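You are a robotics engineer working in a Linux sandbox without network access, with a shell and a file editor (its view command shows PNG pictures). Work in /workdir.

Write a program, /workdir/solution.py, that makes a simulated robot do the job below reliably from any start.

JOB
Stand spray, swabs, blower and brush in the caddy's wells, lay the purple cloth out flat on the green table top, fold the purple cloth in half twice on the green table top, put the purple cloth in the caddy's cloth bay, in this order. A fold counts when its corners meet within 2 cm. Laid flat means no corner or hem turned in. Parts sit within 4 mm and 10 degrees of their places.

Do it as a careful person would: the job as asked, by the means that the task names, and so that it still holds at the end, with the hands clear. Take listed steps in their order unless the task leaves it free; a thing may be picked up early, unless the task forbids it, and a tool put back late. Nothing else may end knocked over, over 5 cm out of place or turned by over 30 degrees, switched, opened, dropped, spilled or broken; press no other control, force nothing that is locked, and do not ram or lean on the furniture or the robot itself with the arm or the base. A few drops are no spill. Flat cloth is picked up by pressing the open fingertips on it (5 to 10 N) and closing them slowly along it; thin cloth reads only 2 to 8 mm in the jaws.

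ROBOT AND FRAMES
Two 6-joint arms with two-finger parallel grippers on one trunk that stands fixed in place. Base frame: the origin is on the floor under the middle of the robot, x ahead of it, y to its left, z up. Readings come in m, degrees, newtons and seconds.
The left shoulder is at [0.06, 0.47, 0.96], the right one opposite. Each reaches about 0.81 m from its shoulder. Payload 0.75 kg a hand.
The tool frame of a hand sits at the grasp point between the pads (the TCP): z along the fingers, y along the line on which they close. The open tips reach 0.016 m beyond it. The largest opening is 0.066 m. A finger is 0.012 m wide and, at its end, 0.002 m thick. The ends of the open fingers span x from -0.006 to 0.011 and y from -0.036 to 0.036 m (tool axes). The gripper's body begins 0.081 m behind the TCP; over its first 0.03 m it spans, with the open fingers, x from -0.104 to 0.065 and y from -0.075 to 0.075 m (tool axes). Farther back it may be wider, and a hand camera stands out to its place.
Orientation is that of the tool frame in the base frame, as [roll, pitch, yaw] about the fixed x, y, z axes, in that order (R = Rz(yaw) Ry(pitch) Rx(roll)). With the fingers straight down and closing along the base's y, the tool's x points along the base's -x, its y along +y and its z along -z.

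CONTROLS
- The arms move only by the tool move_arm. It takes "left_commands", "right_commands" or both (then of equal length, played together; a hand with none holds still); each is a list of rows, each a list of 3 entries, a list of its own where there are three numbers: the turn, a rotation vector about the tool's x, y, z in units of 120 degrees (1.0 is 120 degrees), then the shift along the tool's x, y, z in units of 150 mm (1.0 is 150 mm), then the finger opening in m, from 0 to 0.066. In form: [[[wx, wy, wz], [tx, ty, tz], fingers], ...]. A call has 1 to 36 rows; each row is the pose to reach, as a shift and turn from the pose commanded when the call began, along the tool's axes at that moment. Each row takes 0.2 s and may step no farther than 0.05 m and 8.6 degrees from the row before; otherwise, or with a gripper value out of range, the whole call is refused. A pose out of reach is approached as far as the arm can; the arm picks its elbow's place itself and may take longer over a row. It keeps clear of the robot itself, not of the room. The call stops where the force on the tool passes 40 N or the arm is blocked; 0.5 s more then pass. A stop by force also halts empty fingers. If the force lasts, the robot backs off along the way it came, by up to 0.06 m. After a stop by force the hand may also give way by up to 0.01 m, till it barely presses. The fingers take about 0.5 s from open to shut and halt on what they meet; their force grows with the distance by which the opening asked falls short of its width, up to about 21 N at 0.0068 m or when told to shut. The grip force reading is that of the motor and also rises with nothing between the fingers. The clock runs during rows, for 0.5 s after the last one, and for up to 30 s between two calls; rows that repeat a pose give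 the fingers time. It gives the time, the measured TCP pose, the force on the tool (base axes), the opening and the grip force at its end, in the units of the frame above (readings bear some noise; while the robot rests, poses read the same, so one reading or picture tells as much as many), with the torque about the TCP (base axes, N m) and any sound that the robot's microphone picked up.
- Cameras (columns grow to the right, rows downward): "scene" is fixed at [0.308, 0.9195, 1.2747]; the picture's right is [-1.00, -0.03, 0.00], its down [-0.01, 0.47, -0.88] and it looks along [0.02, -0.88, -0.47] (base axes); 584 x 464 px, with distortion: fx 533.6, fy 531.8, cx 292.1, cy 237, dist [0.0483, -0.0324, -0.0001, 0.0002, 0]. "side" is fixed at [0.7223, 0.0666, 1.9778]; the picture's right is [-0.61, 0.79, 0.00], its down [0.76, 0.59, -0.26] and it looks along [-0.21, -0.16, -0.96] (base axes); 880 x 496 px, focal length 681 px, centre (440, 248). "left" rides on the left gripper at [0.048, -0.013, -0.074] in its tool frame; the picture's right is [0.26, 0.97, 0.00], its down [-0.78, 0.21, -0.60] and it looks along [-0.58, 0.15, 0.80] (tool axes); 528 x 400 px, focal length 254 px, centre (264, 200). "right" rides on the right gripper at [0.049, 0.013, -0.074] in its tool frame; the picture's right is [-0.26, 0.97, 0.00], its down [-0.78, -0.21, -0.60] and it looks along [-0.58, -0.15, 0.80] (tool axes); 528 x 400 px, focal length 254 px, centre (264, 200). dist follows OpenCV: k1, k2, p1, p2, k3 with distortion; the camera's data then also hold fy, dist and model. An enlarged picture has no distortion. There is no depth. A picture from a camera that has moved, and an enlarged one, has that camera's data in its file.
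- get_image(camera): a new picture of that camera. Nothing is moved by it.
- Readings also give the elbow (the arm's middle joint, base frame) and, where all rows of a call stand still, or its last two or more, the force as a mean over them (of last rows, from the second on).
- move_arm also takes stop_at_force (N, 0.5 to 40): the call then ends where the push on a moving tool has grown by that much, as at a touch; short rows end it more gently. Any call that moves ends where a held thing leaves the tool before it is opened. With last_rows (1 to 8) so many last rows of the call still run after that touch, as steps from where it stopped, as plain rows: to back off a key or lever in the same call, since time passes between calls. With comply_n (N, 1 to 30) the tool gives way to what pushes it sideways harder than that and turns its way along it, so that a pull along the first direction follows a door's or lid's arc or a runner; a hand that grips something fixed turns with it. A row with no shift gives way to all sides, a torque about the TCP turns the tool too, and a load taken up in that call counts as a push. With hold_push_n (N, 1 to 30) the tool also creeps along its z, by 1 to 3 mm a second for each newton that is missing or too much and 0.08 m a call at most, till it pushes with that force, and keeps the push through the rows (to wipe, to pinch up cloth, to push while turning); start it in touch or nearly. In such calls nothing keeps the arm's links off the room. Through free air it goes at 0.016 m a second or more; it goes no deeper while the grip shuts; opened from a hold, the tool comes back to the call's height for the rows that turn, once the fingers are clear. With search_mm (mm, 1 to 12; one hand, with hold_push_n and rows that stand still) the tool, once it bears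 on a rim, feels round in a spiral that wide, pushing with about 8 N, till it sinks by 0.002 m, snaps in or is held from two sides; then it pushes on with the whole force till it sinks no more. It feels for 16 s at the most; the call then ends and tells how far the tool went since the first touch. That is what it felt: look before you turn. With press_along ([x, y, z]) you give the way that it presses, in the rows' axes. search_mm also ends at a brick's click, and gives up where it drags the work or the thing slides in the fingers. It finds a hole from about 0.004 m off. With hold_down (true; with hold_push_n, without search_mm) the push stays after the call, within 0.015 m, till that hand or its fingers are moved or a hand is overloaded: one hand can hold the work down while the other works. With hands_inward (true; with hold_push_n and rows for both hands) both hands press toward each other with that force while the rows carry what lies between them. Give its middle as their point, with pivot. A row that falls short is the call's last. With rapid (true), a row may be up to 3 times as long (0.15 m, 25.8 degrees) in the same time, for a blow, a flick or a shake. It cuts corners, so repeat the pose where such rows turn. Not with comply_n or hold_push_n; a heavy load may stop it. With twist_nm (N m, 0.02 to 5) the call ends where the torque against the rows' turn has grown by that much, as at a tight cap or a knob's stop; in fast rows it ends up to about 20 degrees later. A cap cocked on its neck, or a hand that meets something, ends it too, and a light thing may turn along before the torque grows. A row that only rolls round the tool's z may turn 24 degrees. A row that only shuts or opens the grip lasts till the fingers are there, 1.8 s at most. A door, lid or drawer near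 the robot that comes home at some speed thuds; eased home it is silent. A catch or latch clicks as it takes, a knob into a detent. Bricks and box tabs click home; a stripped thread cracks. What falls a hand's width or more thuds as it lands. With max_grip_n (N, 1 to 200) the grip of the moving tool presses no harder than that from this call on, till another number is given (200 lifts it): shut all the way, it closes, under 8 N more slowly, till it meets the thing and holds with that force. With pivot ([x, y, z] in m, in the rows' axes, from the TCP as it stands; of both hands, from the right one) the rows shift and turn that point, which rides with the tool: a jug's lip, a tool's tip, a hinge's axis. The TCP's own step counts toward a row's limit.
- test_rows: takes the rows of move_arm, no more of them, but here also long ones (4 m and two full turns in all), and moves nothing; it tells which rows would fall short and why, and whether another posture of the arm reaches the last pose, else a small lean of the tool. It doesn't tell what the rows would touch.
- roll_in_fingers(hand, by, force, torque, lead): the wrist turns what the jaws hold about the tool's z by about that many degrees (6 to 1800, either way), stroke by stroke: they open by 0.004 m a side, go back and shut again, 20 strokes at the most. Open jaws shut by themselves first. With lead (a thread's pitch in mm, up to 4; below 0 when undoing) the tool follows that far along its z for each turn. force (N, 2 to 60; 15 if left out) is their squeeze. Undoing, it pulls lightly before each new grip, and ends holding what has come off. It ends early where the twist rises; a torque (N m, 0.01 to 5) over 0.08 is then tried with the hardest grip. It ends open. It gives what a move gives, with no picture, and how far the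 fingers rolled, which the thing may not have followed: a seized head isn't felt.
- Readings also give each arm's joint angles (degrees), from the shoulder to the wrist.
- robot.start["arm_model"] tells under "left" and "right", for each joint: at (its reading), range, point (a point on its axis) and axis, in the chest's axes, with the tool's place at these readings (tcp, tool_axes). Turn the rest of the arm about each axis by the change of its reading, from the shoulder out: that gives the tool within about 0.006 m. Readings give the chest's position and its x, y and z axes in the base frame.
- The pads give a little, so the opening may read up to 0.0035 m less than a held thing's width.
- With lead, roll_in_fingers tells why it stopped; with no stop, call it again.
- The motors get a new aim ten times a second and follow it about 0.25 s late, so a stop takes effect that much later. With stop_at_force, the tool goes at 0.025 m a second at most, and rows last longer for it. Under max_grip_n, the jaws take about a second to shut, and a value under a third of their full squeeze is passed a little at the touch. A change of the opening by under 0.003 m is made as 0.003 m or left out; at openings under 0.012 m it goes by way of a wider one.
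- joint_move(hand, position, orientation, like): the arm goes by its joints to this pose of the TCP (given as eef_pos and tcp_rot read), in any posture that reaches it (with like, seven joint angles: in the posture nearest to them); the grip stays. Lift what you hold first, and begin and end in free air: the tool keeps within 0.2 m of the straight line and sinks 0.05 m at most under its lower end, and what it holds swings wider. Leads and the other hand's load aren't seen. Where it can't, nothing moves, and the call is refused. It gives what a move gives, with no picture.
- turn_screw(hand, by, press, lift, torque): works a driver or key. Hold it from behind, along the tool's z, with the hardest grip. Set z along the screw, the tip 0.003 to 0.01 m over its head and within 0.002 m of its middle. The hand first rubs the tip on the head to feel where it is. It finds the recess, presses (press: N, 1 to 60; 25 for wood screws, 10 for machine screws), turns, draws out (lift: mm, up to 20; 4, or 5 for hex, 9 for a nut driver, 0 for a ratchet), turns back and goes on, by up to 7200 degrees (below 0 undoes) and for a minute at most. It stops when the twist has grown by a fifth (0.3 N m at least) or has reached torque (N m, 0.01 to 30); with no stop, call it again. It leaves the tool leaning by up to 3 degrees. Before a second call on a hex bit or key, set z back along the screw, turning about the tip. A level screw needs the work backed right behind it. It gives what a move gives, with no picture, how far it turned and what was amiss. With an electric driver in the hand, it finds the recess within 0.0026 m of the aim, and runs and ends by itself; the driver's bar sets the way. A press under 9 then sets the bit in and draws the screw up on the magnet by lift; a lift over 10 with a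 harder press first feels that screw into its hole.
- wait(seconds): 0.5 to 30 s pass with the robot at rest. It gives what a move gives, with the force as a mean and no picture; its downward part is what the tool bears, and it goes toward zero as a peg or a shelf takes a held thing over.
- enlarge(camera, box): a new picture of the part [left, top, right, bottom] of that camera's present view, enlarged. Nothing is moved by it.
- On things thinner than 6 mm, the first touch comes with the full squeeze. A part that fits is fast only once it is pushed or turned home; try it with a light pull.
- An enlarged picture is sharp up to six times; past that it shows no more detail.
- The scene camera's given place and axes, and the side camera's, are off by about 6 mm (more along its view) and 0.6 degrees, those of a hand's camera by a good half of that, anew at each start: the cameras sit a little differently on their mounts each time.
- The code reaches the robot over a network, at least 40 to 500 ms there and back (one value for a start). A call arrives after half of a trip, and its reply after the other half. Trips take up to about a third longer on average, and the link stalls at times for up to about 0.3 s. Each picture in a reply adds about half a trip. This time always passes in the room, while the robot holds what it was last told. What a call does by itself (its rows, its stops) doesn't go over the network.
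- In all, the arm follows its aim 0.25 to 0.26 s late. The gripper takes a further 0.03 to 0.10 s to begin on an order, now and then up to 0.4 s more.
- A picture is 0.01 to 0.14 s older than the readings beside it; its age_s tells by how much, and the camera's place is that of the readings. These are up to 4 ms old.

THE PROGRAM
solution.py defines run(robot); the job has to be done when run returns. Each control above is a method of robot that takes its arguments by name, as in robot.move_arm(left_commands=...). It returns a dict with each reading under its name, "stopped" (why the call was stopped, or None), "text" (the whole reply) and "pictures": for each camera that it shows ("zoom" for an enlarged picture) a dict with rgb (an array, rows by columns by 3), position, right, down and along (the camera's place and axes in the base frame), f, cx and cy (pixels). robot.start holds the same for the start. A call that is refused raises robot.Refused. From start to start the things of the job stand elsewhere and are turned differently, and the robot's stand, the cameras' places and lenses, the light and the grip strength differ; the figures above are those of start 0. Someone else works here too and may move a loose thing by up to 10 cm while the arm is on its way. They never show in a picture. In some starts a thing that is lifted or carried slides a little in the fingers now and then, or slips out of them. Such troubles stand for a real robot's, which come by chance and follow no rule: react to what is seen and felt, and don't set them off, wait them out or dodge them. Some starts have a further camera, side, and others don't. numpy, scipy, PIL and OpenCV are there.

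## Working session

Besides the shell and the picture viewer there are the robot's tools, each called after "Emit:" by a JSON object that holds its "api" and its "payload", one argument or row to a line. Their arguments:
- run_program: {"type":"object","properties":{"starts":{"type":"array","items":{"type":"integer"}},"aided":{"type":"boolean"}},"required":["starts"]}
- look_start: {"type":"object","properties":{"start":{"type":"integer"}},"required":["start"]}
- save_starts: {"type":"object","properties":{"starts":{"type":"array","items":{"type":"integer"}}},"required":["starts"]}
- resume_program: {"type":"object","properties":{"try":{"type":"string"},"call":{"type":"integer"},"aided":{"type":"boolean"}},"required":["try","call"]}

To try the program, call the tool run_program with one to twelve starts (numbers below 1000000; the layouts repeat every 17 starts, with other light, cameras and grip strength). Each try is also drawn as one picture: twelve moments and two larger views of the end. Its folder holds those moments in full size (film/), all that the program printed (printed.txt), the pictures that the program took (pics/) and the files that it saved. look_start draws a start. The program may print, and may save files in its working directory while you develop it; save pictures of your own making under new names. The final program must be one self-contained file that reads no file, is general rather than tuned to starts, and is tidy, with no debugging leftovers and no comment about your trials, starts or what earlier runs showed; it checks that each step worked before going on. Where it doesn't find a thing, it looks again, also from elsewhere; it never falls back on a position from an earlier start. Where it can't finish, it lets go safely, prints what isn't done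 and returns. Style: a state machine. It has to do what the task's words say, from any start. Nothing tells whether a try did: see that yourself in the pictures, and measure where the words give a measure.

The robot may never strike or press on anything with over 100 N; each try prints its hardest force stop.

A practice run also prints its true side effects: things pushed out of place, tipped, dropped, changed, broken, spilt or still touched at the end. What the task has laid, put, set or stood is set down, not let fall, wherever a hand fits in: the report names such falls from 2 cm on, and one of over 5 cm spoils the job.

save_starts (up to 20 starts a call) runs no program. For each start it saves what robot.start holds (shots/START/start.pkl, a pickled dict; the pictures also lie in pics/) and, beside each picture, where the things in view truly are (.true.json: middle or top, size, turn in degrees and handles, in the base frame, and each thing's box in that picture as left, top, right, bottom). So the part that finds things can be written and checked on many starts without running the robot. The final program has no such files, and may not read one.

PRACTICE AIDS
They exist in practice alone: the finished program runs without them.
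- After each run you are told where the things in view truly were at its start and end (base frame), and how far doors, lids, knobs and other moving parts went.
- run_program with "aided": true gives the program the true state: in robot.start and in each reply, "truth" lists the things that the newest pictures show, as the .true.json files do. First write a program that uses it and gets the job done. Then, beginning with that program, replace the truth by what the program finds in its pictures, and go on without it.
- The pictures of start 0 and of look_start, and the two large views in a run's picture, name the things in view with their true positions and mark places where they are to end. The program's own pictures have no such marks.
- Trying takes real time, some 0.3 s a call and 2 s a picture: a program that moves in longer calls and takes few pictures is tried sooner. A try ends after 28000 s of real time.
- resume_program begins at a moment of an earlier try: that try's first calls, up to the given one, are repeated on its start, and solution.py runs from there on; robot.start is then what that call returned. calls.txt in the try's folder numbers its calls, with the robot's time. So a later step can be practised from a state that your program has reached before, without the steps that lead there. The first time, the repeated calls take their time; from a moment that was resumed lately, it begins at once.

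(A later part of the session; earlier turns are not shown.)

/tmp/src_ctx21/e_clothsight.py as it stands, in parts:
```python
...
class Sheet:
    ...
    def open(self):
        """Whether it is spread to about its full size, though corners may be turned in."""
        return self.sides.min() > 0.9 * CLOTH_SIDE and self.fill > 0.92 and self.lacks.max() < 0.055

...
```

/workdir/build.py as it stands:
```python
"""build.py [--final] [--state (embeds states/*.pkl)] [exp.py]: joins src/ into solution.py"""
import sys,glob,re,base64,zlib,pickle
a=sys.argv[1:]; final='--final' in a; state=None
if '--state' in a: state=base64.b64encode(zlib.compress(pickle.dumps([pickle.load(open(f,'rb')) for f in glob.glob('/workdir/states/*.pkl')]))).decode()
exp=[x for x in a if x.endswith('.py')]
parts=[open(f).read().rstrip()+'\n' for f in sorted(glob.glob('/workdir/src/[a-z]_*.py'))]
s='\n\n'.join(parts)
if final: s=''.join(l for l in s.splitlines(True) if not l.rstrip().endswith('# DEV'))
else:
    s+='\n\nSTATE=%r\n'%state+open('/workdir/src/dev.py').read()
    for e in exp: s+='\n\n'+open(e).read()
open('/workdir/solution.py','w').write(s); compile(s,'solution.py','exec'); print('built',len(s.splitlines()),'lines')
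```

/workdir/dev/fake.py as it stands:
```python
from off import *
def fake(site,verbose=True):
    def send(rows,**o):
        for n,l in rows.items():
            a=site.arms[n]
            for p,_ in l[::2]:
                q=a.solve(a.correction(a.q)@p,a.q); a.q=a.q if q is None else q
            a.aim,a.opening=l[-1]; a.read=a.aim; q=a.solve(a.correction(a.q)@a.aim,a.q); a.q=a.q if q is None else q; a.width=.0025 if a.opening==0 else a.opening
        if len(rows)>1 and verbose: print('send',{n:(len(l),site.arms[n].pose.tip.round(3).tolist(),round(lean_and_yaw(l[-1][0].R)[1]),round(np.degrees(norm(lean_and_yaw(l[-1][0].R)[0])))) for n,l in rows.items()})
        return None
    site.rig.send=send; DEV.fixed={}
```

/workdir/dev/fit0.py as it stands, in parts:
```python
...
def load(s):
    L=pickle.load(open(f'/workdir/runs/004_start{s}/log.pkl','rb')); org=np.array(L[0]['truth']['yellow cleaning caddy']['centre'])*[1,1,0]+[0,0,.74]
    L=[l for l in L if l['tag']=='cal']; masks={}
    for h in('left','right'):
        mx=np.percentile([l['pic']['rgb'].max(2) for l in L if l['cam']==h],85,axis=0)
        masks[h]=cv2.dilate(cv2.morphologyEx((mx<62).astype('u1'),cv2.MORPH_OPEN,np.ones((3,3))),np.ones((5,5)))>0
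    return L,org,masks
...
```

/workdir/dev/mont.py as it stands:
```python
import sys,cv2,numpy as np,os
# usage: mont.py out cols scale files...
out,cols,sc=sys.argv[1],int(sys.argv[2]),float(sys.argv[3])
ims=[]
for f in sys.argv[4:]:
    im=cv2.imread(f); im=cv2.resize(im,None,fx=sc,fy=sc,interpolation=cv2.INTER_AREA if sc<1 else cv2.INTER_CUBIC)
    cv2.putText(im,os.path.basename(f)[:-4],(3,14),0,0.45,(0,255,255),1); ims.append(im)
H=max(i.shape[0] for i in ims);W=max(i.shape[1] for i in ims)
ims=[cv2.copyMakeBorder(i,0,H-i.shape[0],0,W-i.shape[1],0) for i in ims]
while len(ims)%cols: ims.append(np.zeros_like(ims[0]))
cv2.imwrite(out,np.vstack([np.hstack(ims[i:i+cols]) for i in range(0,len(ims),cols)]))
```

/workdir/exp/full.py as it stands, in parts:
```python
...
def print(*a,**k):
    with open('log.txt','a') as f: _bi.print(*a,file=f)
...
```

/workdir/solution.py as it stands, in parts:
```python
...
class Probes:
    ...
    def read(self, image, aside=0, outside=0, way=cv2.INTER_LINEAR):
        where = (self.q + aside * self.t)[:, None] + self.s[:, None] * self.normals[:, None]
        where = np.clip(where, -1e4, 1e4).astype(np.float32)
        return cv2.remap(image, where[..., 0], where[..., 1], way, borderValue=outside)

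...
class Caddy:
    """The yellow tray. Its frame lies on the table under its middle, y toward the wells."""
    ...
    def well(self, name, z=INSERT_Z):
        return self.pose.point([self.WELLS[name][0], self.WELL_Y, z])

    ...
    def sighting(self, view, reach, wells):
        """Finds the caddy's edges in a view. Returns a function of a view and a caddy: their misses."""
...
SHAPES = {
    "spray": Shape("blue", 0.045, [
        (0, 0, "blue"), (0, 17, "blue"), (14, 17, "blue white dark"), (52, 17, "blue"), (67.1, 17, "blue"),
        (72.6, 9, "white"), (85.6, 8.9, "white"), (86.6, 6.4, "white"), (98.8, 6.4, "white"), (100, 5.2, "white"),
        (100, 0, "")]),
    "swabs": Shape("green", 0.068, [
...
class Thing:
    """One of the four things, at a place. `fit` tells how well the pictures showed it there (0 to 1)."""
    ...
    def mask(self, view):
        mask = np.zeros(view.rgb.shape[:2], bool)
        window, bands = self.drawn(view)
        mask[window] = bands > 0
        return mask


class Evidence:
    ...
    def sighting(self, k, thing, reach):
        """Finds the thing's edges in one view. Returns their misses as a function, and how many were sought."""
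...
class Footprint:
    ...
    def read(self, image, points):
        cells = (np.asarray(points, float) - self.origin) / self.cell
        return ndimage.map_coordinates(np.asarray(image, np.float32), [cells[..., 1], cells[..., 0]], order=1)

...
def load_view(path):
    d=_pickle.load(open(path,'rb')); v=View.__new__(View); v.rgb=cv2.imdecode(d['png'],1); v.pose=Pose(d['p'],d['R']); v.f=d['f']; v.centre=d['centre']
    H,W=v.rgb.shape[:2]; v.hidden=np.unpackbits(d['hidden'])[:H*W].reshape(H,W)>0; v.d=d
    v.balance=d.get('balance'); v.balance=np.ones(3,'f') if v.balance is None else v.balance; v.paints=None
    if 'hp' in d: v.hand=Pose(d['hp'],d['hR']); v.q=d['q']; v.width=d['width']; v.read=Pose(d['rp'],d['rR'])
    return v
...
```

View /tmp/m.png

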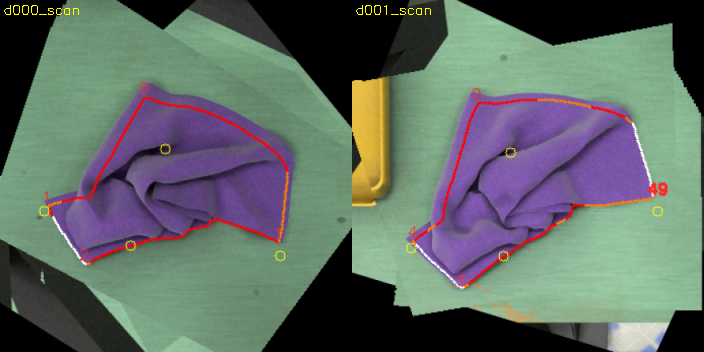

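```bash
cd /workdir/runs/093_start25; python /workdir/dev/mont.py /tmp/m2.png 2 0.8 film/08_302s.png film/09_416s.png pics/255_right.png pics/257_right.png; ls pics | tail -n +150 | head -40 | tr '\n' ' '
```

```text
186_left.png 188_left.json 188_left.png 190_left.json 190_left.png 193_left.json 193_left.png 195_left.json 195_left.png 197_left.json 197_left.png 199_left.json 199_left.png 201_left.json 201_left.png 204_left.json 204_left.png 208_left.json 208_left.png 210_left.json 210_left.png 213_left.json 213_left.png 215_left.json 215_left.png 217_left.json 217_left.png 219_left.json 219_left.png 225_left.json 225_left.png 228_right.json 228_right.png 230_right.json 230_right.png 231_zoom.json 231_zoom.png 235_zoom.json 235_zoom.png 237_zoom.json [ WARN:0@0.018] global loadsave.cpp:275 findDecoder imread_('pics/255_right.png'): can't open/read file: check file path/integrity
Traceback (most recent call last):
  File "/workdir/dev/mont.py", line 6, in <module>
    im=cv2.imread(f); im=cv2.resize(im,None,fx=sc,fy=sc,interpolation=cv2.INTER_AREA if sc<1 else cv2.INTER_CUBIC)
                         ~~~~~~~~~~^^^^^^^^^^^^^^^^^^^^^^^^^^^^^^^^^^^^^^^^^^^^^^^^^^^^^^^^^^^^^^^^^^^^^^^^^^^^^^^
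cv2.error: OpenCV(4.12.0) /io/opencv/modules/imgproc/src/resize.cpp:4208: error: (-215:Assertion failed) !ssize.empty() in function 'resize'
```

```bash
cd /workdir/runs/093_start25; ls pics | grep png | tail -n +88 | head -24 | tr '\n' ' '; python - <<'E'
import glob,os,json
for f in sorted(glob.glob('pics/*.json'))[86:108]:
    j=json.load(open(f)); print(f,{k:j[k] for k in j if k in('position','time_s')})
E
python /workdir/dev/mont.py /tmp/m2.png 2 0.8 film/08_302s.png film/09_416s.png
```

```text
217_left.png 219_left.png 225_left.png 228_right.png 230_right.png 231_zoom.png 235_zoom.png 237_zoom.png 246_right.png 247_zoom.png 249_zoom.png 251_zoom.png 292_right.png 294_right.png 297_right.png 298_zoom.png 300_zoom.png 302_zoom.png 304_right.png 306_right.png 308_right.png 309_zoom.png 311_zoom.png 313_zoom.png pics/215_left.json {'position': [0.4177, 0.2776, 0.8792]}
pics/217_left.json {'position': [0.4168, 0.2763, 0.8788]}
pics/219_left.json {'position': [0.416, 0.2749, 0.8792]}
pics/225_left.json {'position': [0.3888, 0.2771, 0.9568]}
pics/228_right.json {'position': [0.4073, -0.3054, 1.2362]}
pics/230_right.json {'position': [0.4918, -0.3147, 1.2364]}
pics/231_zoom.json {'position': [0.492, -0.3146, 1.2366]}
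pics/235_zoom.json {'position': [0.6977, -0.3943, 1.0983]}
pics/237_zoom.json {'position': [0.6935, -0.2293, 1.0624]}
pics/246_right.json {'position': [0.2775, -0.1751, 1.246]}
pics/247_zoom.json {'position': [0.2775, -0.1752, 1.2461]}
pics/249_zoom.json {'position': [0.5005, -0.2408, 1.1115]}
pics/251_zoom.json {'position': [0.4989, -0.0739, 1.1169]}
pics/292_right.json {'position': [0.2964, -0.1338, 1.2464]}
pics/294_right.json {'position': [0.116, -0.063, 1.2444]}
pics/297_right.json {'position': [0.0398, -0.0071, 1.2415]}
pics/298_zoom.json {'position': [0.0398, -0.007, 1.2414]}
pics/300_zoom.json {'position': [0.2422, -0.0681, 1.1111]}
pics/302_zoom.json {'position': [0.2418, 0.1018, 1.1101]}
pics/304_right.json {'position': [0.3058, -0.1246, 1.2321]}
pics/306_right.json {'position': [0.1263, -0.0556, 1.2366]}
pics/308_right.json {'position': [0.049, -0.0031, 1.2382]}
```

View /tmp/m2.png

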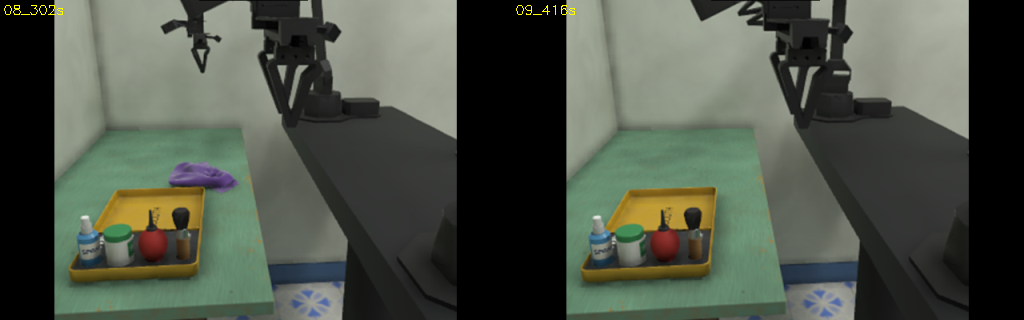

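```bash
cd /workdir/runs; grep -h -A0 "level \|^   ridge\|^fold\|^stow" 093_start*/log.txt | cut -c1-250 | head -100
```

```text
fold  call 346 t 784.5 real 31.8
--
      level left 0.0042 [0.21 0.15 0.18 0.13 0.13 0.09 0.11 0.36]
      level right -0.0035 [ 0.13  0.13  0.13  0.16  0.15  0.1   0.14 -0.1   0.36]
   ridge (array([ 1.6, -3.2,  7.1]), 'yaw -84 lean 37 slope 0.004', array([-9.2,  8.5, 10. ])) (array([-0. ,  1. ,  2.5]), 'yaw -83 lean 2 slope -0.004', array([-7.3, -1.9,  8.3]))
--
fold  call 391 t 878.6 real 37.3
--
      level right -0.0025 [0.13 0.14 0.15 0.13 0.15 0.14 0.15 0.25 0.35]
      level left -0.0040 [0.16 0.11 0.1  0.09 0.2  0.15 0.17 0.21 0.2  0.21 0.32]
   ridge (array([ 3.2, -1.5,  7.5]), 'yaw -87 lean 37 slope -0.004', array([-7.9,  5.3,  8. ])) (array([1.1, 0.2, 2.8]), 'yaw -87 lean 2 slope -0.004', array([-7.1, -4.8,  8.2]))
--
fold  call 374 t 728.9 real 30.5
--
      level left 0.0054 [0.09 0.08 0.08 0.1  0.24]
      level right 0.0029 [0.1  0.11 0.12 0.17 0.13 0.14 0.32]
   ridge (array([ 0.6, -1.2,  6.6]), 'yaw -77 lean 30 slope 0.004', array([-6.7,  7.2, 10.2])) (array([1.3, 0.1, 4.7]), 'yaw -77 lean 2 slope 0.003', array([-4.7, -1.1,  6.1]))
--
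fold  call 417 t 808.5 real 34.8
--
      level left 0.0077 [0.06 0.08 0.1  0.15 0.02 0.1  0.24]
      level right 0.0010 [0.06 0.04 0.03 0.1  0.08 0.11 0.14 0.33]
   ridge (array([-0.7, -2.9,  8. ]), 'yaw -89 lean 37 slope 0.008', array([-7.2,  7.1,  9.8])) (array([ 1. , -0.1,  4.2]), 'yaw -88 lean 2 slope 0.001', array([-6.2, -5.1,  9. ]))
--
stow  call 460 t 884.8 real 41.5
--
      level left 0.0662 [-0.06 -0.06  0.13]
      level right 0.0417 [0.05 0.17 0.12 0.2  0.18 0.14 0.28 0.38]
   ridge (array([ 0.8, -3.3,  5.9]), 'yaw -90 lean 30 slope 0.063', array([-2.3,  3.9,  7.9])) (array([-2.9, -0.1,  4.1]), 'yaw -89 lean 11 slope 0.042', array([-3.8, -4.6,  6. ]))
--
fold  call 633 t 1215.5 real 57.6
--
      level left 0.0258 [0.08 0.09 0.23]
      level right 0.0009 [-0.07  0.08  0.13  0.15  0.18  0.13 -0.02  0.15  0.28]
   ridge (array([-0.3, -0.3,  5.2]), 'yaw -87 lean 30 slope 0.026', array([-5.6,  4.5,  7.3])) (array([-0.9,  0.4,  1.7]), 'yaw -86 lean 2 slope 0.001', array([-6.2, -1.9, 10.1]))
--
fold  call 313 t 564.8 real 21.1
--
      level left 0.0068 [ 0.05  0.01  0.02 -0.04 -0.07  0.15]
      level right -0.0020 [0.1  0.17 0.19 0.14 0.18 0.13 0.24 0.37]
   ridge (array([ 3. , -1.3,  6.3]), 'yaw -87 lean 37 slope 0.007', array([-6.4,  6.8, 10. ])) (array([-0.4, -0.6,  0.7]), 'yaw -86 lean 2 slope -0.002', array([-7. , -0.8, 11.3]))
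--
fold  call 357 t 637.2 real 25.6
--
      level right 0.0028 [0.13 0.21 0.23 0.23 0.22 0.22 0.25 0.37]
      level left 0.0005 [ 0.12 -0.09  0.09 -0.16  0.14 -0.04  0.08  0.06  0.28]
   ridge (array([ 0.7, -2.5,  5.7]), 'yaw -91 lean 30 slope 0.001', array([-8.6,  8.9,  8.7])) (array([-0. ,  0.4,  3. ]), 'yaw -90 lean 10 slope 0.001', array([-3.7, -2.9,  9.5]))
--
fold  call 574 t 1110.3 real 53.5
--
      level left -0.0003 [ 0.03  0.14  0.11 -0.07  0.21  0.21  0.43]
      level right -0.0069 [0.16 0.14 0.13 0.11 0.21 0.21 0.21 0.25 0.55]
   ridge (array([1.1, 0.8, 4.5]), 'yaw -90 lean 20 slope -0.002', array([-10.2,   9.9,   9.8])) (array([-0.3,  1.4,  1. ]), 'yaw -90 lean 2 slope -0.007', array([-6.4, -1.6, 10.2]))
--
fold  call 620 t 1187.6 real 58.1
--
      level right -0.0011 [0.13 0.17 0.27 0.22 0.25 0.28 0.29 0.42]
      level left -0.0055 [ 0.08  0.08  0.13  0.11  0.18  0.08  0.14 -0.    0.01  0.42]
   ridge (array([ 0.1, -1.5,  5.8]), 'yaw -90 lean 30 slope -0.005', array([-7.9,  7.6, 10.1])) (array([1.6, 0.4, 2.8]), 'yaw -89 lean 10 slope -0.001', array([-7.2, -4. , 11.3]))
--
fold  call 469 t 920.1 real 44.2
--
      level left -0.0011 [0.07 0.13 0.15 0.15 0.2  0.18 0.16 0.25 0.28 0.32]
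      level right -0.0157 [-0.16  0.07  0.01  0.04  0.1   0.04  0.08  0.06  0.1   0.11  0.12  0.45]
   ridge (array([ 2.9, -0.8,  6.8]), 'yaw -93 lean 30 slope -0.001', array([-7.9,  6.5,  8.1])) (array([-2.3, -0.5, -0.8]), 'yaw -92 lean 2 slope -0.016', array([-5.3, -0.9, 12.5]))
--
fold  call 397 t 756.5 real 36.9
--
      level right 0.0044 [ 0.03  0.09 -0.    0.07  0.13  0.07  0.17  0.23]
      level left -0.0048 [ 0.07 -0.05  0.07  0.19  0.13  0.16  0.18  0.2   0.26  0.42]
   ridge (array([ 1.3, -0.6,  4.7]), 'yaw -91 lean 30 slope -0.005', array([-9.1, 11.2,  8.6])) (array([-3.2, -0.1,  1.7]), 'yaw -91 lean 2 slope 0.004', array([-4.3, -1. , 10.4]))
--
fold  call 443 t 832.7 real 41.3
--
      level right 0.0018 [0.05 0.06 0.12 0.18 0.18 0.22 0.38]
      level left -0.0051 [0.06 0.05 0.04 0.15 0.01 0.18 0.13 0.22 0.34]
   ridge (array([0.1, 3.4, 4.9]), 'yaw -88 lean 30 slope -0.005', array([-6.1,  7.1, 10. ])) (array([-0.7,  3.4,  3.2]), 'yaw -87 lean 10 slope 0.002', array([-2.6, -1.5,  8.1]))
--
fold  call 455 t 889.6 real 40.7
--
      level left 0.0042 [0.09 0.09 0.12 0.13 0.15 0.12 0.28]
      level right -0.0007 [0.07 0.04 0.08 0.1  0.07 0.07 0.17 0.26]
   ridge (array([ 1.2, -0.6,  5.5]), 'yaw -80 lean 30 slope 0.004', array([-7. ,  7.1,  9.5])) (array([-2. ,  0. ,  1.7]), 'yaw -80 lean 2 slope -0.001', array([-5.8, -3. ,  8.3]))
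--
fold  call 500 t 967.9 real 45.0
--
      level right 0.0048 [0.01 0.   0.02 0.06 0.06 0.11 0.2 ]
      level left 0.0030 [0.01 0.05 0.09 0.16 0.15 0.15 0.15 0.3 ]
   ridge (array([ 3. , -0.6,  5.8]), 'yaw -91 lean 30 slope 0.003', array([-6.8,  6.1,  7.9])) (array([-0.3,  0.6,  2.6]), 'yaw -90 lean 10 slope 0.005', array([-3.7, -3.2,  9.5]))
--
fold  call 278 t 507.3 real 18.7
--
      level left 0.0179 [-0.08 -0.1   0.18]
      level right -0.0064 [0.11 0.15 0.12 0.09 0.12 0.14 0.13 0.2  0.21 0.51]
   ridge (array([ 0. , -3.8,  7.6]), 'yaw -84 lean 37 slope 0.018', array([-4.1,  3.9,  9.2])) (array([-1.4, -0.5,  1.2]), 'yaw -83 lean 2 slope -0.006', array([-7.4, -2.7, 11. ]))
--
fold  call 327 t 590.6 real 24.5
--
      level left 0.0005 [0.17 0.18 0.17 0.18 0.19 0.27 0.27 0.31 0.35]
      level right 0.0009 [0.09 0.01 0.14 0.14 0.19 0.13 0.17 0.17 0.19 0.32]
```

```bash
cd /workdir; cat src/dev.py; cat dev/t_fold.py
```

```text
import time as _time, builtins as _bi, traceback as _tb
class TimeUp(BaseException): pass
import pickle as _pickle, base64 as _b64, zlib as _zlib
np.set_printoptions(precision=4, suppress=True, linewidth=220)
class _Dev:
    def __init__(s): s.calls=0; s.time=0; s.truth={}; s.n=0; s.log=[]; s.t=0
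    def attach(s, robot):
        s.robot=robot; s.fixed=None
        for t in robot.start.get('truth',[]): s.truth[t['name']]=t
    def show(s,*a): print(*a, flush=True)
    def snap(s, tag, cam='side', centre=None, half=0.33):
        p=s.fixed.get(cam)
        if p is None: return
        v=View(dict(p,rgb=np.zeros((1,1,3),'u1'))); H,W=p['shape']
        c=np.array(centre if centre is not None else s.centre)
        q=v.project(np.array([c+[a*half*.75,b*half*.75,z] for a in(-1,1) for b in(-1,1) for z in ((0,) if cam=='side' else (0,.3))]))
        lo=np.clip(q.min(0),0,[W,H]); hi=np.clip(q.max(0),0,[W,H])
        r=s.robot.enlarge(camera=cam,box=[int(lo[0]),int(lo[1]),int(hi[0]),int(hi[1])])
        for t in r.get('truth',[]): s.truth[t['name']]=t
        z=View(r['pictures']['zoom']); im=z.rgb
        if cam=='side':
            g=np.linspace(half,-half,440); im=z.sample(im,np.stack(np.broadcast_arrays(c[0]+g[:,None],c[1]+g[None],.745),-1))
        else: im=cv2.resize(im,(556,440))
        s.save(tag,im)
        t=s.truth.get('purple cloth')
        if t and 'truth' in r: print('  snap',s.n-1,tag,np.array(t['own_corners']).tolist(),t['lies_open'],t['top_z'],{k:v for k,v in t.items() if k not in('name','centre','corners','top_z','own_corners','lies_open','box')})
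    def save(s,tag,im):
        cv2.imwrite('d%03d_%s.png'%(s.n,tag),np.clip(im,0,255).astype('u1')[...,::-1] if im.ndim==3 else np.clip(im,0,255).astype('u1')); s.n+=1
    def view(s,tag,v,**extra):
        d=dict(png=cv2.imencode('.png',v.rgb)[1],p=v.pose.p,R=v.pose.R,f=v.f,centre=v.centre,hidden=np.packbits(v.hidden),truth=dict(s.truth),**extra)
        if hasattr(v,'hand'): d.update(hp=v.hand.p,hR=v.hand.R,q=v.q,width=v.width,arm=v.arm.name,rp=v.read.p,rR=v.read.R,balance=getattr(v,'balance',None))
        s.t+=1; s.keep('v%03d_%s'%(s.t,tag),d)
    def keep(s,name,obj):
        open(name+'.pkl','wb').write(_pickle.dumps(obj))
DEV=_Dev()
def dev_state(site):
    st=site.rig.robot.start if not hasattr(site,'start0') else site.start0
    st0={k:v for k,v in st.items() if k not in('pictures','text')}; st0['pictures']={c:dict({k:v for k,v in p.items() if k!='rgb'},shape=p['rgb'].shape[:2] if 'shape' not in p else p['shape'],rgb=np.zeros((1,1,3),'u1')) for c,p in st['pictures'].items()}
    return dict(start=st0,errors={h:a.errors for h,a in site.arms.items()},caddy=site.caddy.place,table=(site.table.low,site.table.high),fingers={h:np.packbits(m) for h,m in site.fingers.items()},balance=site.balance)
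def dev_site(robot):
    """A surveyed Site: from the embedded state when resuming, else by surveying."""
    DEV.attach(robot)
    if STATE is None or robot.start.get('time_s',1)==0:
        DEV.fixed={c:dict({k:v for k,v in p.items() if k!='rgb'},shape=p['rgb'].shape[:2]) for c,p in robot.start['pictures'].items()}
        site=Site(Rig(robot)); site.survey(); DEV.keep('state',dev_state(site))
    else:
        here=np.array(robot.get_image(camera='scene')['pictures']['scene']['position']); now=robot.start
        S=min(_pickle.loads(_zlib.decompress(_b64.b64decode(STATE))),key=lambda S:norm(S['start']['pictures']['scene']['position']-here))
        for h in HANDS: S['start']['pictures'][h]['rgb']=np.zeros((400,528,3),'u1')
        class _R: start=S['start']
        rig=Rig(_R); rig.robot=robot
        if 'left_eef_pos' not in now: now=robot.wait(seconds=.5)
        rig.note(now); site=Site(rig); site.start0=S['start']; DEV.fixed=S['start']['pictures']
        for h,a in rig.arms.items():
            a.errors=S['errors'][h]; a.aim=a.read; a.opening=OPEN if a.width>.06 else (0.0 if now[h+'_finger_force']>3 or a.width<.008 else a.width)
            site.fingers[h]=np.unpackbits(S['fingers'][h])[:400*528].reshape(400,528)>0
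        site.balance=S.get('balance',site.balance); site.caddy=Caddy(*S['caddy']); site.table=Table.__new__(Table); site.table.low,site.table.high=S['table']; DEV.keep('state',S)
    DEV.centre=np.array([(site.table.low[0]+site.table.high[0])/2-.03,site.caddy.pose.p[1]-.44,.74])
    return site
def load_view(path):
    d=_pickle.load(open(path,'rb')); v=View.__new__(View); v.rgb=cv2.imdecode(d['png'],1); v.pose=Pose(d['p'],d['R']); v.f=d['f']; v.centre=d['centre']
    H,W=v.rgb.shape[:2]; v.hidden=np.unpackbits(d['hidden'])[:H*W].reshape(H,W)>0; v.d=d
    v.balance=d.get('balance'); v.balance=np.ones(3,'f') if v.balance is None else v.balance; v.paints=None
    if 'hp' in d: v.hand=Pose(d['hp'],d['hR']); v.q=d['q']; v.width=d['width']; v.read=Pose(d['rp'],d['rR'])
    return v
def dev_foot(tag,fp,site=None,marks=(),size=440):
    im=np.clip(np.where(fp.seen[0][...,None],fp.pictures[0],np.where(fp.seen[-1][...,None],fp.pictures[-1],fp.pictures[len(fp.pictures)//2]))*1.25,0,255).astype('u1').copy()
    px=lambda p:tuple(np.round((np.asarray(p)[:2]-fp.origin)/fp.cell).astype(int))
    if fp.found:
        for p,b in list(zip(fp.outline,fp.blur))[::2]: cv2.circle(im,px(p),1,(255,255,255) if b<.003 else (255,128,0) if b<.006 else (255,0,0),-1)
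    if site is not None and 'purple cloth' in DEV.truth:
        for p in DEV.mine(site,DEV.truth['purple cloth']['own_corners']): cv2.circle(im,px(p),5,(255,255,0),1)
    for a,b in marks: cv2.arrowedLine(im,px(a),px(b),(0,255,255),2,tipLength=.1)
    im=np.ascontiguousarray(im.transpose(1,0,2)[::-1,::-1]); n=im.shape[0]
    for c in (fp.corners if fp.found else []):
        q=n-1-np.array(px(c.tip))[::-1]; cv2.putText(im,'%d'%(c.quality*100),tuple(int(t) for t in q-[6,4]),0,.5,(255,40,40),2 if c.quality>.2 else 1)
    DEV.save(tag,cv2.resize(im,(size,size),interpolation=cv2.INTER_AREA))
def _mine(site,p):
    if 'yellow cleaning caddy' in DEV.truth: c=DEV.truth['yellow cleaning caddy']['centre']
    else: c=np.round((site.caddy.place[:2]-[0,.04])/.05)*.05+[0,.04]
    return site.caddy.pose.point(np.array(p)-[c[0],c[1],.74])
DEV.mine=_mine; DEV.foot=dev_foot
TN={'spray':'blue spray bottle','swabs':'white swab pot','blower':'red dust blower','brush':'dusting brush'}
class Spy:
    def __init__(s,r): s.r=r; s.start=r.start; s.Refused=r.Refused; s.n=0
    def __getattr__(s,n):
        f=getattr(s.r,n)
        def g(**k):
            if _time.time()>getattr(DEV,'deadline',1e18): raise TimeUp()
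            o=f(**k); s.n+=1; DEV.calls=s.n
            if isinstance(o,dict):
                for t in o.get('truth',[]) or []: DEV.truth[t['name']]=t
                DEV.time=o.get('time_s',getattr(DEV,'time',0))
                snd=[l for l in o.get('text','').splitlines() if 'sound' in l or 'heard' in l]
                if o.get('stopped') or snd: print('   !!',n,str(o.get('stopped'))[:110],snd)
            return o
        return g
def _things(site,names):
    o=[]
    for n in names:
        t=DEV.truth.get(TN[n]); th=site.things[n]
        o.append('%s %.2f %s'%(n,th.fit,((th.along(th.shape.height/2)-DEV.mine(site,t['centre']))*1e3).round().astype(int) if t else th.foot.round(3)))
    print('   notice',' | '.join(o))
def _offset(n):
    t=DEV.truth.get(TN[n]); c=DEV.truth.get('yellow cleaning caddy')
    if not t or not c: return ''
    w=Caddy(*c['centre'][:2],np.radians(c['yaw']+90)).well(n)
    return 'true %s %s'%(((np.array(t['centre'])-[0,0,SHAPES[n].height/2]-w)*1e3).round().astype(int),t['tilt'])
DEV.things=_things; DEV.offset=_offset

def _scanned(site,fp,views,tag='scan'):
    for v in views: DEV.view(tag,v,scan=DEV.n,caddy=site.caddy.place,table=(site.table.low,site.table.high))
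    t=DEV.truth.get('purple cloth'); DEV.foot(tag,fp,site)
    if not fp.found: print('   scan: nothing'); return
    print('   %s d%03d area %.2f'%(tag,DEV.n-1,fp.area/CLOTH_SIDE**2),'' if not len(fp.unseen) else 'PART%d'%len(fp.unseen),*([] if not t else ['open',t['lies_open'],(DEV.mine(site,t['own_corners'])*1e3-[0,0,740]).round().astype(int).tolist()]))
def _which(site,c):
    t=DEV.truth.get('purple cloth')
    if not t: return 'q%.2f'%c.quality
    d=np.linalg.norm(DEV.mine(site,t['own_corners'])[:,:2]-c.tip,axis=1); return '#%d+%d q%.2f'%(d.argmin(),d.min()*1e3,c.quality)
DEV.scanned=_scanned; DEV.which=_which

def _sheet(site,s):
    t=DEV.truth.get('purple cloth'); r=lambda a:(np.array(a)*1e3).round().astype(int).tolist()
    if s.fill>.85 and s.sides.min()>.12: print('     sheet',r(s.sides),'fill %.2f'%s.fill,'lacks',r(s.lacks),'raised',r(s.raised),'at',r(s.corners[s.corners.sum(1).argmin()]),*([] if not t else ['pairs',sorted(r([norm(np.subtract(a,b)) for a,b in itertools.combinations(t['own_corners'],2)]))]))
def _way(F,way):
    if not getattr(DEV,'ways',0): return
    for pair in way: print('     ',*['%s y%4.0f l%3.0f %s%s'%((p.tip*1e3-[0,0,740]).round().astype(int),lean_and_yaw(p.R)[1],np.degrees(norm(lean_and_yaw(p.R)[0])),'' if F.hands.clear(p,0.) else 'HIT',''if F.site.allows(h,p,opening=0.,margin=1.4) else 'FAR') for h,p in zip(HANDS,pair)],'' if F.hands.apart(*pair) else 'CLASH')
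DEV.sheet=_sheet; DEV.way=_way

def _moved(H,tag):
    """True shifts of the corners across the ridge since the hands pressed, and their distances from the ridge line."""
    if 'purple cloth' not in DEV.truth: return
    DEV.robot.get_image(camera='scene'); C=DEV.mine(H.site,DEV.truth['purple cloth']['own_corners'])[:,:2]
    a,b=(arm.pose.tip[:2] for arm in H.arms.values()); n=direction(heading(b-a)+90); d=(C-a)@n; o=np.lexsort((d,((C-a)@(b-a)/norm(b-a)**2>.5)))
    if tag is None: DEV.order=o
    print('      ',tag or 'pressed',(d[DEV.order]*1e3).round().astype(int),'w',[x.width for x in H.arms.values()])
DEV.moved=_moved
import sys; sys.path.insert(0,'/workdir/dev')
from t_spread import *
import traceback as _tb
def rect(o,w,h,ang=0):
    s=Sheet.__new__(Sheet); c=o+np.array([w/2,-h/2]); R=spin(ang)[:2,:2]
    s.corners=c+np.array([[w,h],[-w,h],[-w,-h],[w,-h]])/2@R.T
    s.outline=np.concatenate([np.linspace(s.corners[k],s.corners[(k+1)%4],50) for k in range(4)]); s.misfit=0; s.sides=np.linalg.norm(np.roll(s.corners,-1,0)-s.corners,axis=1)
    s.moved_onto=lambda cloth,by,edge: rect(o+by,w,h,ang); return s
for k in map(int,sys.argv[2:]):
    site=layout(k); fake(site,False); H=ClothHands(site); S=Spreader(H); F=Folder(S); F.far_corner=lambda g,a:g; DEV.ways=1; H.scan=lambda **k:type('C',(),dict(outline=np.zeros((1,2)),area=1));H.make_sure=lambda h:None; DEV.sheet=lambda *a:None; Sheet.__init__=lambda s,c:None; H.middle=np.zeros(2)
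    print('==== layout',k,site.table.low,site.caddy.place); t=time.time(); x0=max(S.edge,.25)
    for c,step,sh in (('1',F.fold_once,rect(np.array([x0+.02,S.wall-.022]),.31,.31)),('2',F.fold_again,rect(np.array([x0+.022,S.wall-.025]),.31,.155)),('3',F.stow,rect(np.array([x0+.02,S.wall-.026]),.16,.157))):
        if c not in sys.argv[1]: continue
        site.park('left'); site.park('right'); print('--',step.__name__)
        try: step(sh)
        except Trouble as e: print("TROUBLE",e); print(*[l for l in _tb.format_exc().splitlines() if "line" in l],sep="\n"); site=layout(k); fake(site,False); H.site=S.site=F.site=site; H.rig=site.rig; H.arms=S.arms=F.arms=site.arms
    print('cpu %.1f'%(time.time()-t))
```

```bash
cd /workdir; python build.py exp/full.py >/dev/null; head -40 dev/t_spread.py | cut -c1-220; python dev/t_fold.py 3 0 4 8 12 14 2>&1 | cut -c1-200
```

```text
import sys; sys.path.insert(0,'/workdir/dev')
from fake import *
import time
def square(site,o,ang=0,S=.303):
    fp=Footprint.__new__(Footprint); c=o+np.array([S/2,-S/2]); half=.25
    fp.cell=.001; fp.origin=c-half; g=np.arange(500)*.001; P=np.stack(np.broadcast_arrays(fp.origin[0]+g[None],fp.origin[1]+g[:,None]),-1)-c
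    fp.mask=(abs(P@direction(ang))<S/2)&(abs(P@direction(ang+90))<S/2); fp.layers=np.float32([fp.mask]*2); fp.seen=np.ones((2,500,500),bool); fp.pictures=[np.ones((500,500,3),'f')*100]*2
    contour=max(cv2.findContours(np.uint8(fp.mask),cv2.RETR_EXTERNAL,cv2.CHAIN_APPROX_NONE)[0],key=len); fp.outline=fp.evenly(fp.origin+contour[:,0]*.001); fp.middle=c; fp.found=True; fp.area=S*S; fp.known=fp.seen[0]
    return fp
def layout(k):
    site=off_site('/workdir/states/%d.pkl'%{14:12,6:12,1:4}.get(k,k))
    d={14:(-.05,0),6:(0,-.05),1:(0,-.05)}.get(k,(0,0))
    site.table.low=site.table.low+d; site.table.high=site.table.high+d; site.caddy=Caddy(*(site.caddy.place+[*d,0]))
    for n in SHAPES: site.things[n]=Thing(n,site.caddy.well(n,Caddy.FLOOR_Z))
    return site
if __name__=='__main__':
  for k in map(int,sys.argv[2:]):
   for ang in eval(sys.argv[1]):
    site=layout(k); fake(site,False); H=ClothHands(site); S=Spreader(H); H.stretch=lambda:.225; H.middle=np.zeros(2)
    print('==== layout',k,ang,site.table.low,site.caddy.place); t=time.time()
    o=np.array([S.edge+.03+.13*np.sin(np.radians(abs(ang))),S.wall-.03-.14*np.sin(np.radians(abs(ang)))]); done=[]
    sh,lay,un=S.shift,S.lay,H.unpinch
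    def shift(c,m): sh(c,m); done.append(m)
    def lay2(*a): lay(*a); done.append(None)
    def un2(h,o): a=H.arms[h]; print('   un',h,a.pose.tip.round(3),'yaw %.0f lean %.0f'%(lean_and_yaw(a.pose.R)[1],np.degrees(norm(lean_and_yaw(a.pose.R)[0])))); un(h,o)
    S.shift,S.lay,H.unpinch=shift,lay2,un2; H.slide=lambda h,by,t=0:print('   slide',h,by,t,H.arms[h].pose.tip.round(3),'yaw %.0f'%lean_and_yaw(H.arms[h].pose.R)[1])
    try:
        for _ in range(4):
            S.open_out(square(site,o,ang))
            if done[-1] is None: break
            o=o+done[-1][:2]; ang+=done[-1][2]
    except Trouble as e: print('TROUBLE',e)
    print('cpu %.1f'%(time.time()-t))
==== layout 0 [ 0.328 -0.648] [ 0.5544  0.1884 -0.0004]
-- stow
      level left 0.0232 [-0. -0. -0. -0. -0. -0. -0. -0. -0. -0.]
      level right 0.0231 [-0.02 -0.02 -0.02 -0.02 -0.02 -0.02 -0.02 -0.02 -0.02 -0.02]
   ridge (array([ 0.9, -1.1, 10.4]), 'yaw -91 lean 30 slope 0.023', array([-0.4,  0.1,  0.6])) (array([1.2, 1.6, 9.5]), 'yaw -89 lean 20 slope 0.023', array([ 0.1, -0.9, -0.2]))
      [384 -33  80] y -90 l 30  [ 386 -142   80] y -90 l 20  
      [384 -33 170] y -90 l 30  [ 386 -142  170] y -90 l 20  
      [624 171 170] y -92 l 32  [624  62 170] y -85 l 60  
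      [624 171 135] y -92 l 32  [624  62 135] y -85 l 60  
      [594 171 110] y -91 l 30  [594  62 110] y -87 l 49  
      [554 171  72] y -91 l 30  [554  62  72] y -88 l 42  
      [514 171  40] y -91 l 30  [514  62  40] y -89 l 34  
      [494 171  20] y -91 l 30  [494  62  20] y -90 l 31  
   widths [0.0025, 0.0025]
cpu 0.8
==== layout 4 [ 0.276 -0.644] [0.4899 0.2002 0.0329]
-- stow
   nearer [ 0.02  -0.014] misfit 0.0000
      level left 0.0227 [0.06 0.06 0.06 0.06 0.06 0.06 0.06 0.06 0.06 0.06]
      level right 0.0205 [0.03 0.03 0.03 0.03 0.03 0.03 0.03 0.03 0.03 0.03 0.03]
   ridge (array([ 0.5, -1.6, 11.2]), 'yaw -91 lean 30 slope 0.023', array([ 0.1, -0.8, -0.2])) (array([ 1.8, -0.2,  7. ]), 'yaw -90 lean 11 slope 0.021', array([-0.5, -0.6,  0.3]))
      [351 -39  80] y -90 l 30  [ 355 -149   80] y -90 l  9  
      [351 -39 170] y -90 l 30  [ 355 -149  170] y -90 l  9  
      [570 186 170] y -90 l 30  [574  76 170] y -88 l 48  
      [570 186 135] y -90 l 30  [574  76 135] y -88 l 48  
      [540 185 110] y -90 l 30  [544  75 110] y -89 l 40  
      [500 184  72] y -90 l 30  [504  74  72] y -89 l 28  
      [460 182  40] y -90 l 30  [464  72  40] y -89 l 25  
      [440 182  20] y -90 l 30  [444  72  20] y -90 l 21  
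   widths [0.0025, 0.0025]
cpu 1.2
==== layout 8 [ 0.32  -0.704] [0.5479 0.1485 0.0417]
-- stow
      level left 0.0237 [-0.01 -0.01 -0.01 -0.01 -0.01 -0.01 -0.01 -0.01 -0.01 -0.01]
      level right 0.0226 [-0. -0. -0. -0. -0. -0. -0. -0. -0. -0.]
   ridge (array([ 1. , -0.3,  9.7]), 'yaw -91 lean 30 slope 0.024', array([-0.5, -0.5, -0.2])) (array([1.2, 1.6, 8.3]), 'yaw -90 lean 11 slope 0.023', array([ 0.1, -0.3, -0.1]))
      [376 -77  80] y -90 l 29  [ 378 -187   80] y -90 l 10  
      [376 -77 170] y -90 l 29  [ 378 -187  170] y -90 l 10  
      [629 135 170] y -91 l 35  [633  25 170] y -86 l 52  
      [629 135 135] y -91 l 35  [633  25 135] y -86 l 52  
      [599 134 110] y -89 l 29  [603  24 110] y -87 l 40  
      [559 132  72] y -89 l 29  [563  22  72] y -87 l 32  
      [519 130  40] y -89 l 29  [523  20  40] y -88 l 25  
      [499 129  20] y -89 l 29  [503  19  20] y -88 l 21  
   widths [0.0025, 0.0025]
cpu 0.6
==== layout 12 [ 0.228 -0.648] [0.4535 0.1904 0.0035]
-- stow
   nearer [ 0.025 -0.014] misfit 0.0000
      level left 0.0234 [-0.01 -0.01 -0.01 -0.01 -0.01 -0.01 -0.01 -0.01 -0.01 -0.01]
      level right 0.0228 [0.01 0.01 0.01 0.01 0.01 0.01 0.01 0.01 0.01 0.01]
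   ridge (array([ 0.7, -1.4, 10.7]), 'yaw -91 lean 30 slope 0.023', array([ 0.7, -0.4,  0.3])) (array([1.1, 1.5, 8.1]), 'yaw -90 lean 11 slope 0.023', array([ 0.1, -0.3,  0.4]))
      [323 -46  80] y -90 l 30  [ 326 -154   80] y -90 l 10  
      [323 -46 170] y -90 l 30  [ 326 -154  170] y -90 l 10  
      [534 173 170] y -91 l 30  [534  65 170] y -89 l 37  
      [534 173 135] y -91 l 30  [534  65 135] y -89 l 37  
      [504 173 110] y -91 l 30  [504  64 110] y -90 l 29  
      [464 173  72] y -91 l 30  [464  64  72] y -90 l 21  
      [424 172  40] y -91 l 30  [424  64  40] y -91 l 14  
      [404 172  20] y -91 l 30  [404  64  20] y -91 l 14  
   widths [0.0025, 0.0025]
cpu 1.6
==== layout 14 [ 0.178 -0.648] [0.4035 0.1904 0.0035]
-- stow
   nearer [ 0.047 -0.   ] misfit 0.0000
      level left 0.0232 [-0.01 -0.01 -0.01 -0.01 -0.01 -0.01 -0.01 -0.01 -0.01 -0.01]
      level right 0.0229 [0.01 0.01 0.01 0.01 0.01 0.01 0.01 0.01 0.01 0.01]
   ridge (array([ 0.7, -1.5, 10.7]), 'yaw -91 lean 30 slope 0.023', array([ 0.7, -0.4,  0.3])) (array([1.1, 1.4, 8.1]), 'yaw -90 lean 11 slope 0.023', array([ 0.1, -0.3,  0.4]))
      [346 -32  80] y -90 l 30  [ 348 -141   80] y -90 l 10  
      [346 -32 170] y -90 l 30  [ 348 -141  170] y -90 l 10  
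      [484 173 170] y -91 l 30  [484  64 170] y -90 l 29  
      [484 173 135] y -91 l 30  [484  64 135] y -90 l 25  
      [454 173 110] y -91 l 30  [454  64 110] y -90 l 21  
      [414 173  72] y -91 l 30  [414  64  72] y -91 l 14  
      [374 173  40] y -91 l 30  [374  64  40] y -91 l 10  
      [354 172  20] y -91 l 30  [354  64  20] y -91 l 10  
   widths [0.0025, 0.0025]
cpu 1.3
```

```bash
cd /workdir/runs/093_start20; grep -n "" log.txt | sed -n '20,90p' | cut -c1-200; ls | grep held | tr '\n' ' '
```

```text
20:   held 0.6 8 [ 1.2 -0.  -1.8] [-0.166 -0.004 -0.986] 0.0327
21:   seat 0 [1.3 0.1 4. ] 0.5 true [1 1 5] 1
22:   held 0.62 9 [ 1.2 -0.  -1.8] [-0.166 -0.004 -0.986] 0.0327
23:   seat 0 [-2.2 -0.3  0.5] 0.8 true [-3  1  2] 1
24:   held 0.62 10 [ 1.2 -0.  -1.8] [-0.166 -0.004 -0.986] 0.0327
25:   seat 0 [-0.  -0.5  4.9] 0.8 true [ 0 -1  6] 1
26:   pressed 24.3 -19.4 true [  1  -1 -18] 0
27:check_seat spray call 67 t 104.1 real 2.9
28:   seated? 0.66 [ 1.1 -1.  -0.1] 0.0 true [  1  -1 -18] 0
29:next_thing spray call 68 t 104.1 real 2.9
30:pick swabs call 68 t 104.1 real 2.9
31:   grasp left yaw -52 lean 0
32:   notice swabs 0.60 [ 2 -3  0] | blower 0.53 [ 2 -3  0]
33:   around (np.float64(0.46), array([ 2.7, -3.4, -0.2]))
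34:   around (np.float64(0.46), array([ 0.7, -2.3,  0.1]))
35:   held 0.44 2 [ 0.   0.  -0.7] [ 0.005  0.001 -1.   ] 0.0421
36:   held 0.42 3 [ 0.3  0.  -0.7] [ 0.008  0.001 -1.   ] 0.0421
37:   held 0.42 4 [ 0.4  0.  -0.8] [ 0.009  0.001 -1.   ] 0.0421
38:seat swabs call 80 t 120.5 real 3.4
39:   held 0.48 5 [ 0.5  0.  -0.8] [ 0.011  0.002 -1.   ] 0.0421
40:   held 0.4 6 [ 0.6 -0.  -0.8] [ 0.012  0.001 -1.   ] 0.0421
41:   seat 0 [ -4.7   4.2 110.6] 0.2 true [ -4   4 112] 1
42:   held 0.47 7 [ 0.7 -0.  -0.9] [ 0.012  0.001 -1.   ] 0.0421
43:   seat 0 [ 5.4  2.  11.4] 0.4 true [ 5  3 13] 1
44:   held 0.47 8 [ 0.7 -0.  -0.9] [ 0.012  0.001 -1.   ] 0.0421
45:   seat 0 [-0.7 -1.   3.2] 0.4 true [-1 -1  5] 1
46:   held 0.49 9 [ 0.7 -0.  -0.9] [ 0.012  0.001 -1.   ] 0.0421
47:   seat 1 [-1.7 -0.2  2.5] 0.2 true [-2 -1  4] 1
48:   held 0.49 10 [ 0.7 -0.  -0.9] [ 0.012  0.001 -1.   ] 0.0421
49:   seat 2 [-0.3  1.1  2.3] 0.2 true [0 2 4] 1
50:   caddy again [ 0.5646  0.1282 -1.5705]
51:set_aside swabs call 95 t 144.6 real 4.1
52:   held 0.45 11 [ 0.8 -0.  -0.9] [ 0.013  0.    -1.   ] 0.0421
53:   held 0.44 12 [ 0.8 -0.  -0.9] [ 0.013  0.    -1.   ] 0.0421
54:seek swabs call 104 t 163.9 real 4.5
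55:   notice swabs 0.45 [-376   50    0] | blower 0.62 [-277  -58    0] | brush 0.63 [-111 -282    0]
56:   seek [(np.float64(0.45), 0)] [(np.float64(0.55), 0)]
57:pick swabs call 108 t 170.0 real 4.7
58:   grasp left yaw -25 lean 10
59:   notice swabs 0.49 [-376   50    0] | blower 0.57 [-279  -57    0]
60:   around (np.float64(0.48), array([ 4.9,  0.6, -1.2]))
61:   around (np.float64(0.36), array([ 1.2,  0. , -0.3]))
62:   held 0.41 2 [ 1.2 -0.  -1.9] [-0.161 -0.002 -0.987] 0.0421
63:   held 0.42 3 [ 1.3 -0.1 -2.3] [-0.157 -0.003 -0.988] 0.0421
64:seat swabs call 118 t 185.4 real 5.1
65:set_aside swabs call 118 t 185.4 real 5.1
66:   held 0.43 4 [ 1.4 -0.1 -2.5] [-0.155 -0.003 -0.988] 0.0421
67:   held 0.45 5 [ 1.5 -0.1 -2.6] [-0.153 -0.004 -0.988] 0.0421
68:   held 0.39 6 [ 1.5 -0.1 -2.7] [-0.152 -0.004 -0.988] 0.0421
69:seek swabs call 129 t 205.2 real 5.5
70:   notice swabs 0.44 [-366  100    0] | blower 0.62 [-278  -57    0] | brush 0.30 [-111 -282    0]
71:   seek [(np.float64(0.44), 0), (np.float64(0.22), 77)] [(np.float64(0.54), 0)]
72:pick swabs call 133 t 211.3 real 5.7
73:   grasp left yaw -20 lean 10
74:   notice swabs 0.51 [-366  100    0] | blower 0.56 [-279  -56    0]
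75:   around (np.float64(0.4), array([-0.3,  2.2, -2.3]))
76:   around (np.float64(0.49), array([-1.7,  2. , -0.5]))
77:   around (np.float64(0.47), array([ 3.3, -0.4, -1.1]))
78:   held 0.46 2 [ 4.2 -0.1 -2. ] [-0.156 -0.004 -0.988] 0.0421
79:   held 0.47 3 [ 4.3 -0.1 -2.1] [-0.152 -0.005 -0.988] 0.0421
80:seat swabs call 145 t 229.2 real 6.2
81:set_aside swabs call 145 t 229.2 real 6.2
82:   held 0.51 4 [ 4.4 -0.1 -2.1] [-0.15  -0.006 -0.989] 0.0421
83:   held 0.5 5 [ 4.5 -0.1 -2.1] [-0.148 -0.006 -0.989] 0.0421
84:   held 0.48 6 [ 4.5 -0.2 -2.1] [-0.148 -0.006 -0.989] 0.0421
85:seek swabs call 156 t 249.3 real 6.6
86:   notice swabs 0.43 [-368   95    0] | blower 0.65 [-279  -56    0]
87:   seek [(np.float64(0.43), 0), (np.float64(0.27), 115)] [(np.float64(0.55), 0)]
88:pick swabs call 160 t 255.4 real 6.8
89:   grasp left yaw -20 lean 10
90:   notice swabs 0.50 [-368   95    0] | blower 0.57 [-279  -56    0]
v022_held.pkl v023_held.pkl v024_held.pkl v025_held.pkl v026_held.pkl v027_held.pkl v028_held.pkl v029_held.pkl v030_held.pkl v035_held.pkl v036_held.pkl v037_held.pkl v038_held.pkl v039_held.pkl v040_held.pkl v041_held.pkl v042_held.pkl v043_held.pkl v044_held.pkl v045_held.pkl v051_held.pkl v052_held.pkl v053_held.pkl v054_held.pkl v055_held.pkl v062_held.pkl v063_held.pkl v064_held.pkl v065_held.pkl v066_held.pkl v071_held.pkl v072_held.pkl v073_held.pkl v074_held.pkl v075_held.pkl v082_held.pkl v083_held.pkl v084_held.pkl v085_held.pkl v086_held.pkl v091_held.pkl v092_held.pkl v093_held.pkl v094_held.pkl v095_held.pkl v101_held.pkl v102_held.pkl v103_held.pkl v104_held.pkl v105_held.pkl v112_held.pkl v113_held.pkl v114_held.pkl v115_held.pkl v116_held.pkl v121_held.pkl v122_held.pkl v123_held.pkl v124_held.pkl v125_held.pkl 
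```

```bash
cd /workdir; cat > /tmp/t20.py <<'E'
import sys,glob; sys.path.insert(0,'/workdir')
src=open('/workdir/solution.py').read(); exec(src)
import builtins; P=builtins.print
def test(f,seated):
    v=load_view(f); c=Caddy(*v.d['caddy']); th=Thing(*v.d['thing'])
    v.hidden=v.hidden|ndimage.binary_dilation(th.mask(v),iterations=2)
    for n in seated: v.hidden=v.hidden|ndimage.binary_dilation(Thing(n,c.well(n,Caddy.FLOOR_Z)).mask(v),iterations=3)
    wells=[n for n in SHAPES if n not in seated]; caddy=c; stiff=np.array([100,100,60]); out=[]
    for reach in (12,7,4,2):
        m=caddy.sighting(v,reach,wells); out.append(len(m(v,caddy)))
        caddy=Caddy(*least_squares(lambda x: np.r_[m(v,Caddy(*x)),stiff*(x-c.place)],caddy.place,loss='soft_l1',f_scale=reach/6,x_scale=.01).x)
        out.append(round(float(np.median(abs(m(v,caddy)))),2))
    P(f[-14:],out,((caddy.place-c.place)*1e3).round(1)); return v
for i in range(41,46): v=test('/workdir/runs/093_start20/v%03d_held.pkl'%i,['spray'])
im=v.rgb.copy(); im[v.hidden]=im[v.hidden]//2+60; cv2.imwrite('/tmp/m.png',im[...,::-1])
E
python /tmp/t20.py
```

```text
/v041_held.pkl [159, 0.89, 151, 0.82, 138, 0.8, 119, 0.34] [-0.1 -0.4  4.1]
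/v042_held.pkl [162, 1.09, 144, 0.86, 136, 0.8, 121, 0.34] [ 0.  -0.   4.1]
/v043_held.pkl [157, 0.93, 137, 0.85, 132, 0.79, 116, 0.34] [-0.1 -0.4  3.1]
/v044_held.pkl [245, 0.96, 214, 0.19, 190, 0.09, 68, 0.04] [ -8.7 -13.5   1.8]
/v045_held.pkl [144, 1.15, 152, 0.36, 163, 0.13, 47, 0.03] [-10.2 -14.5   1. ]
```

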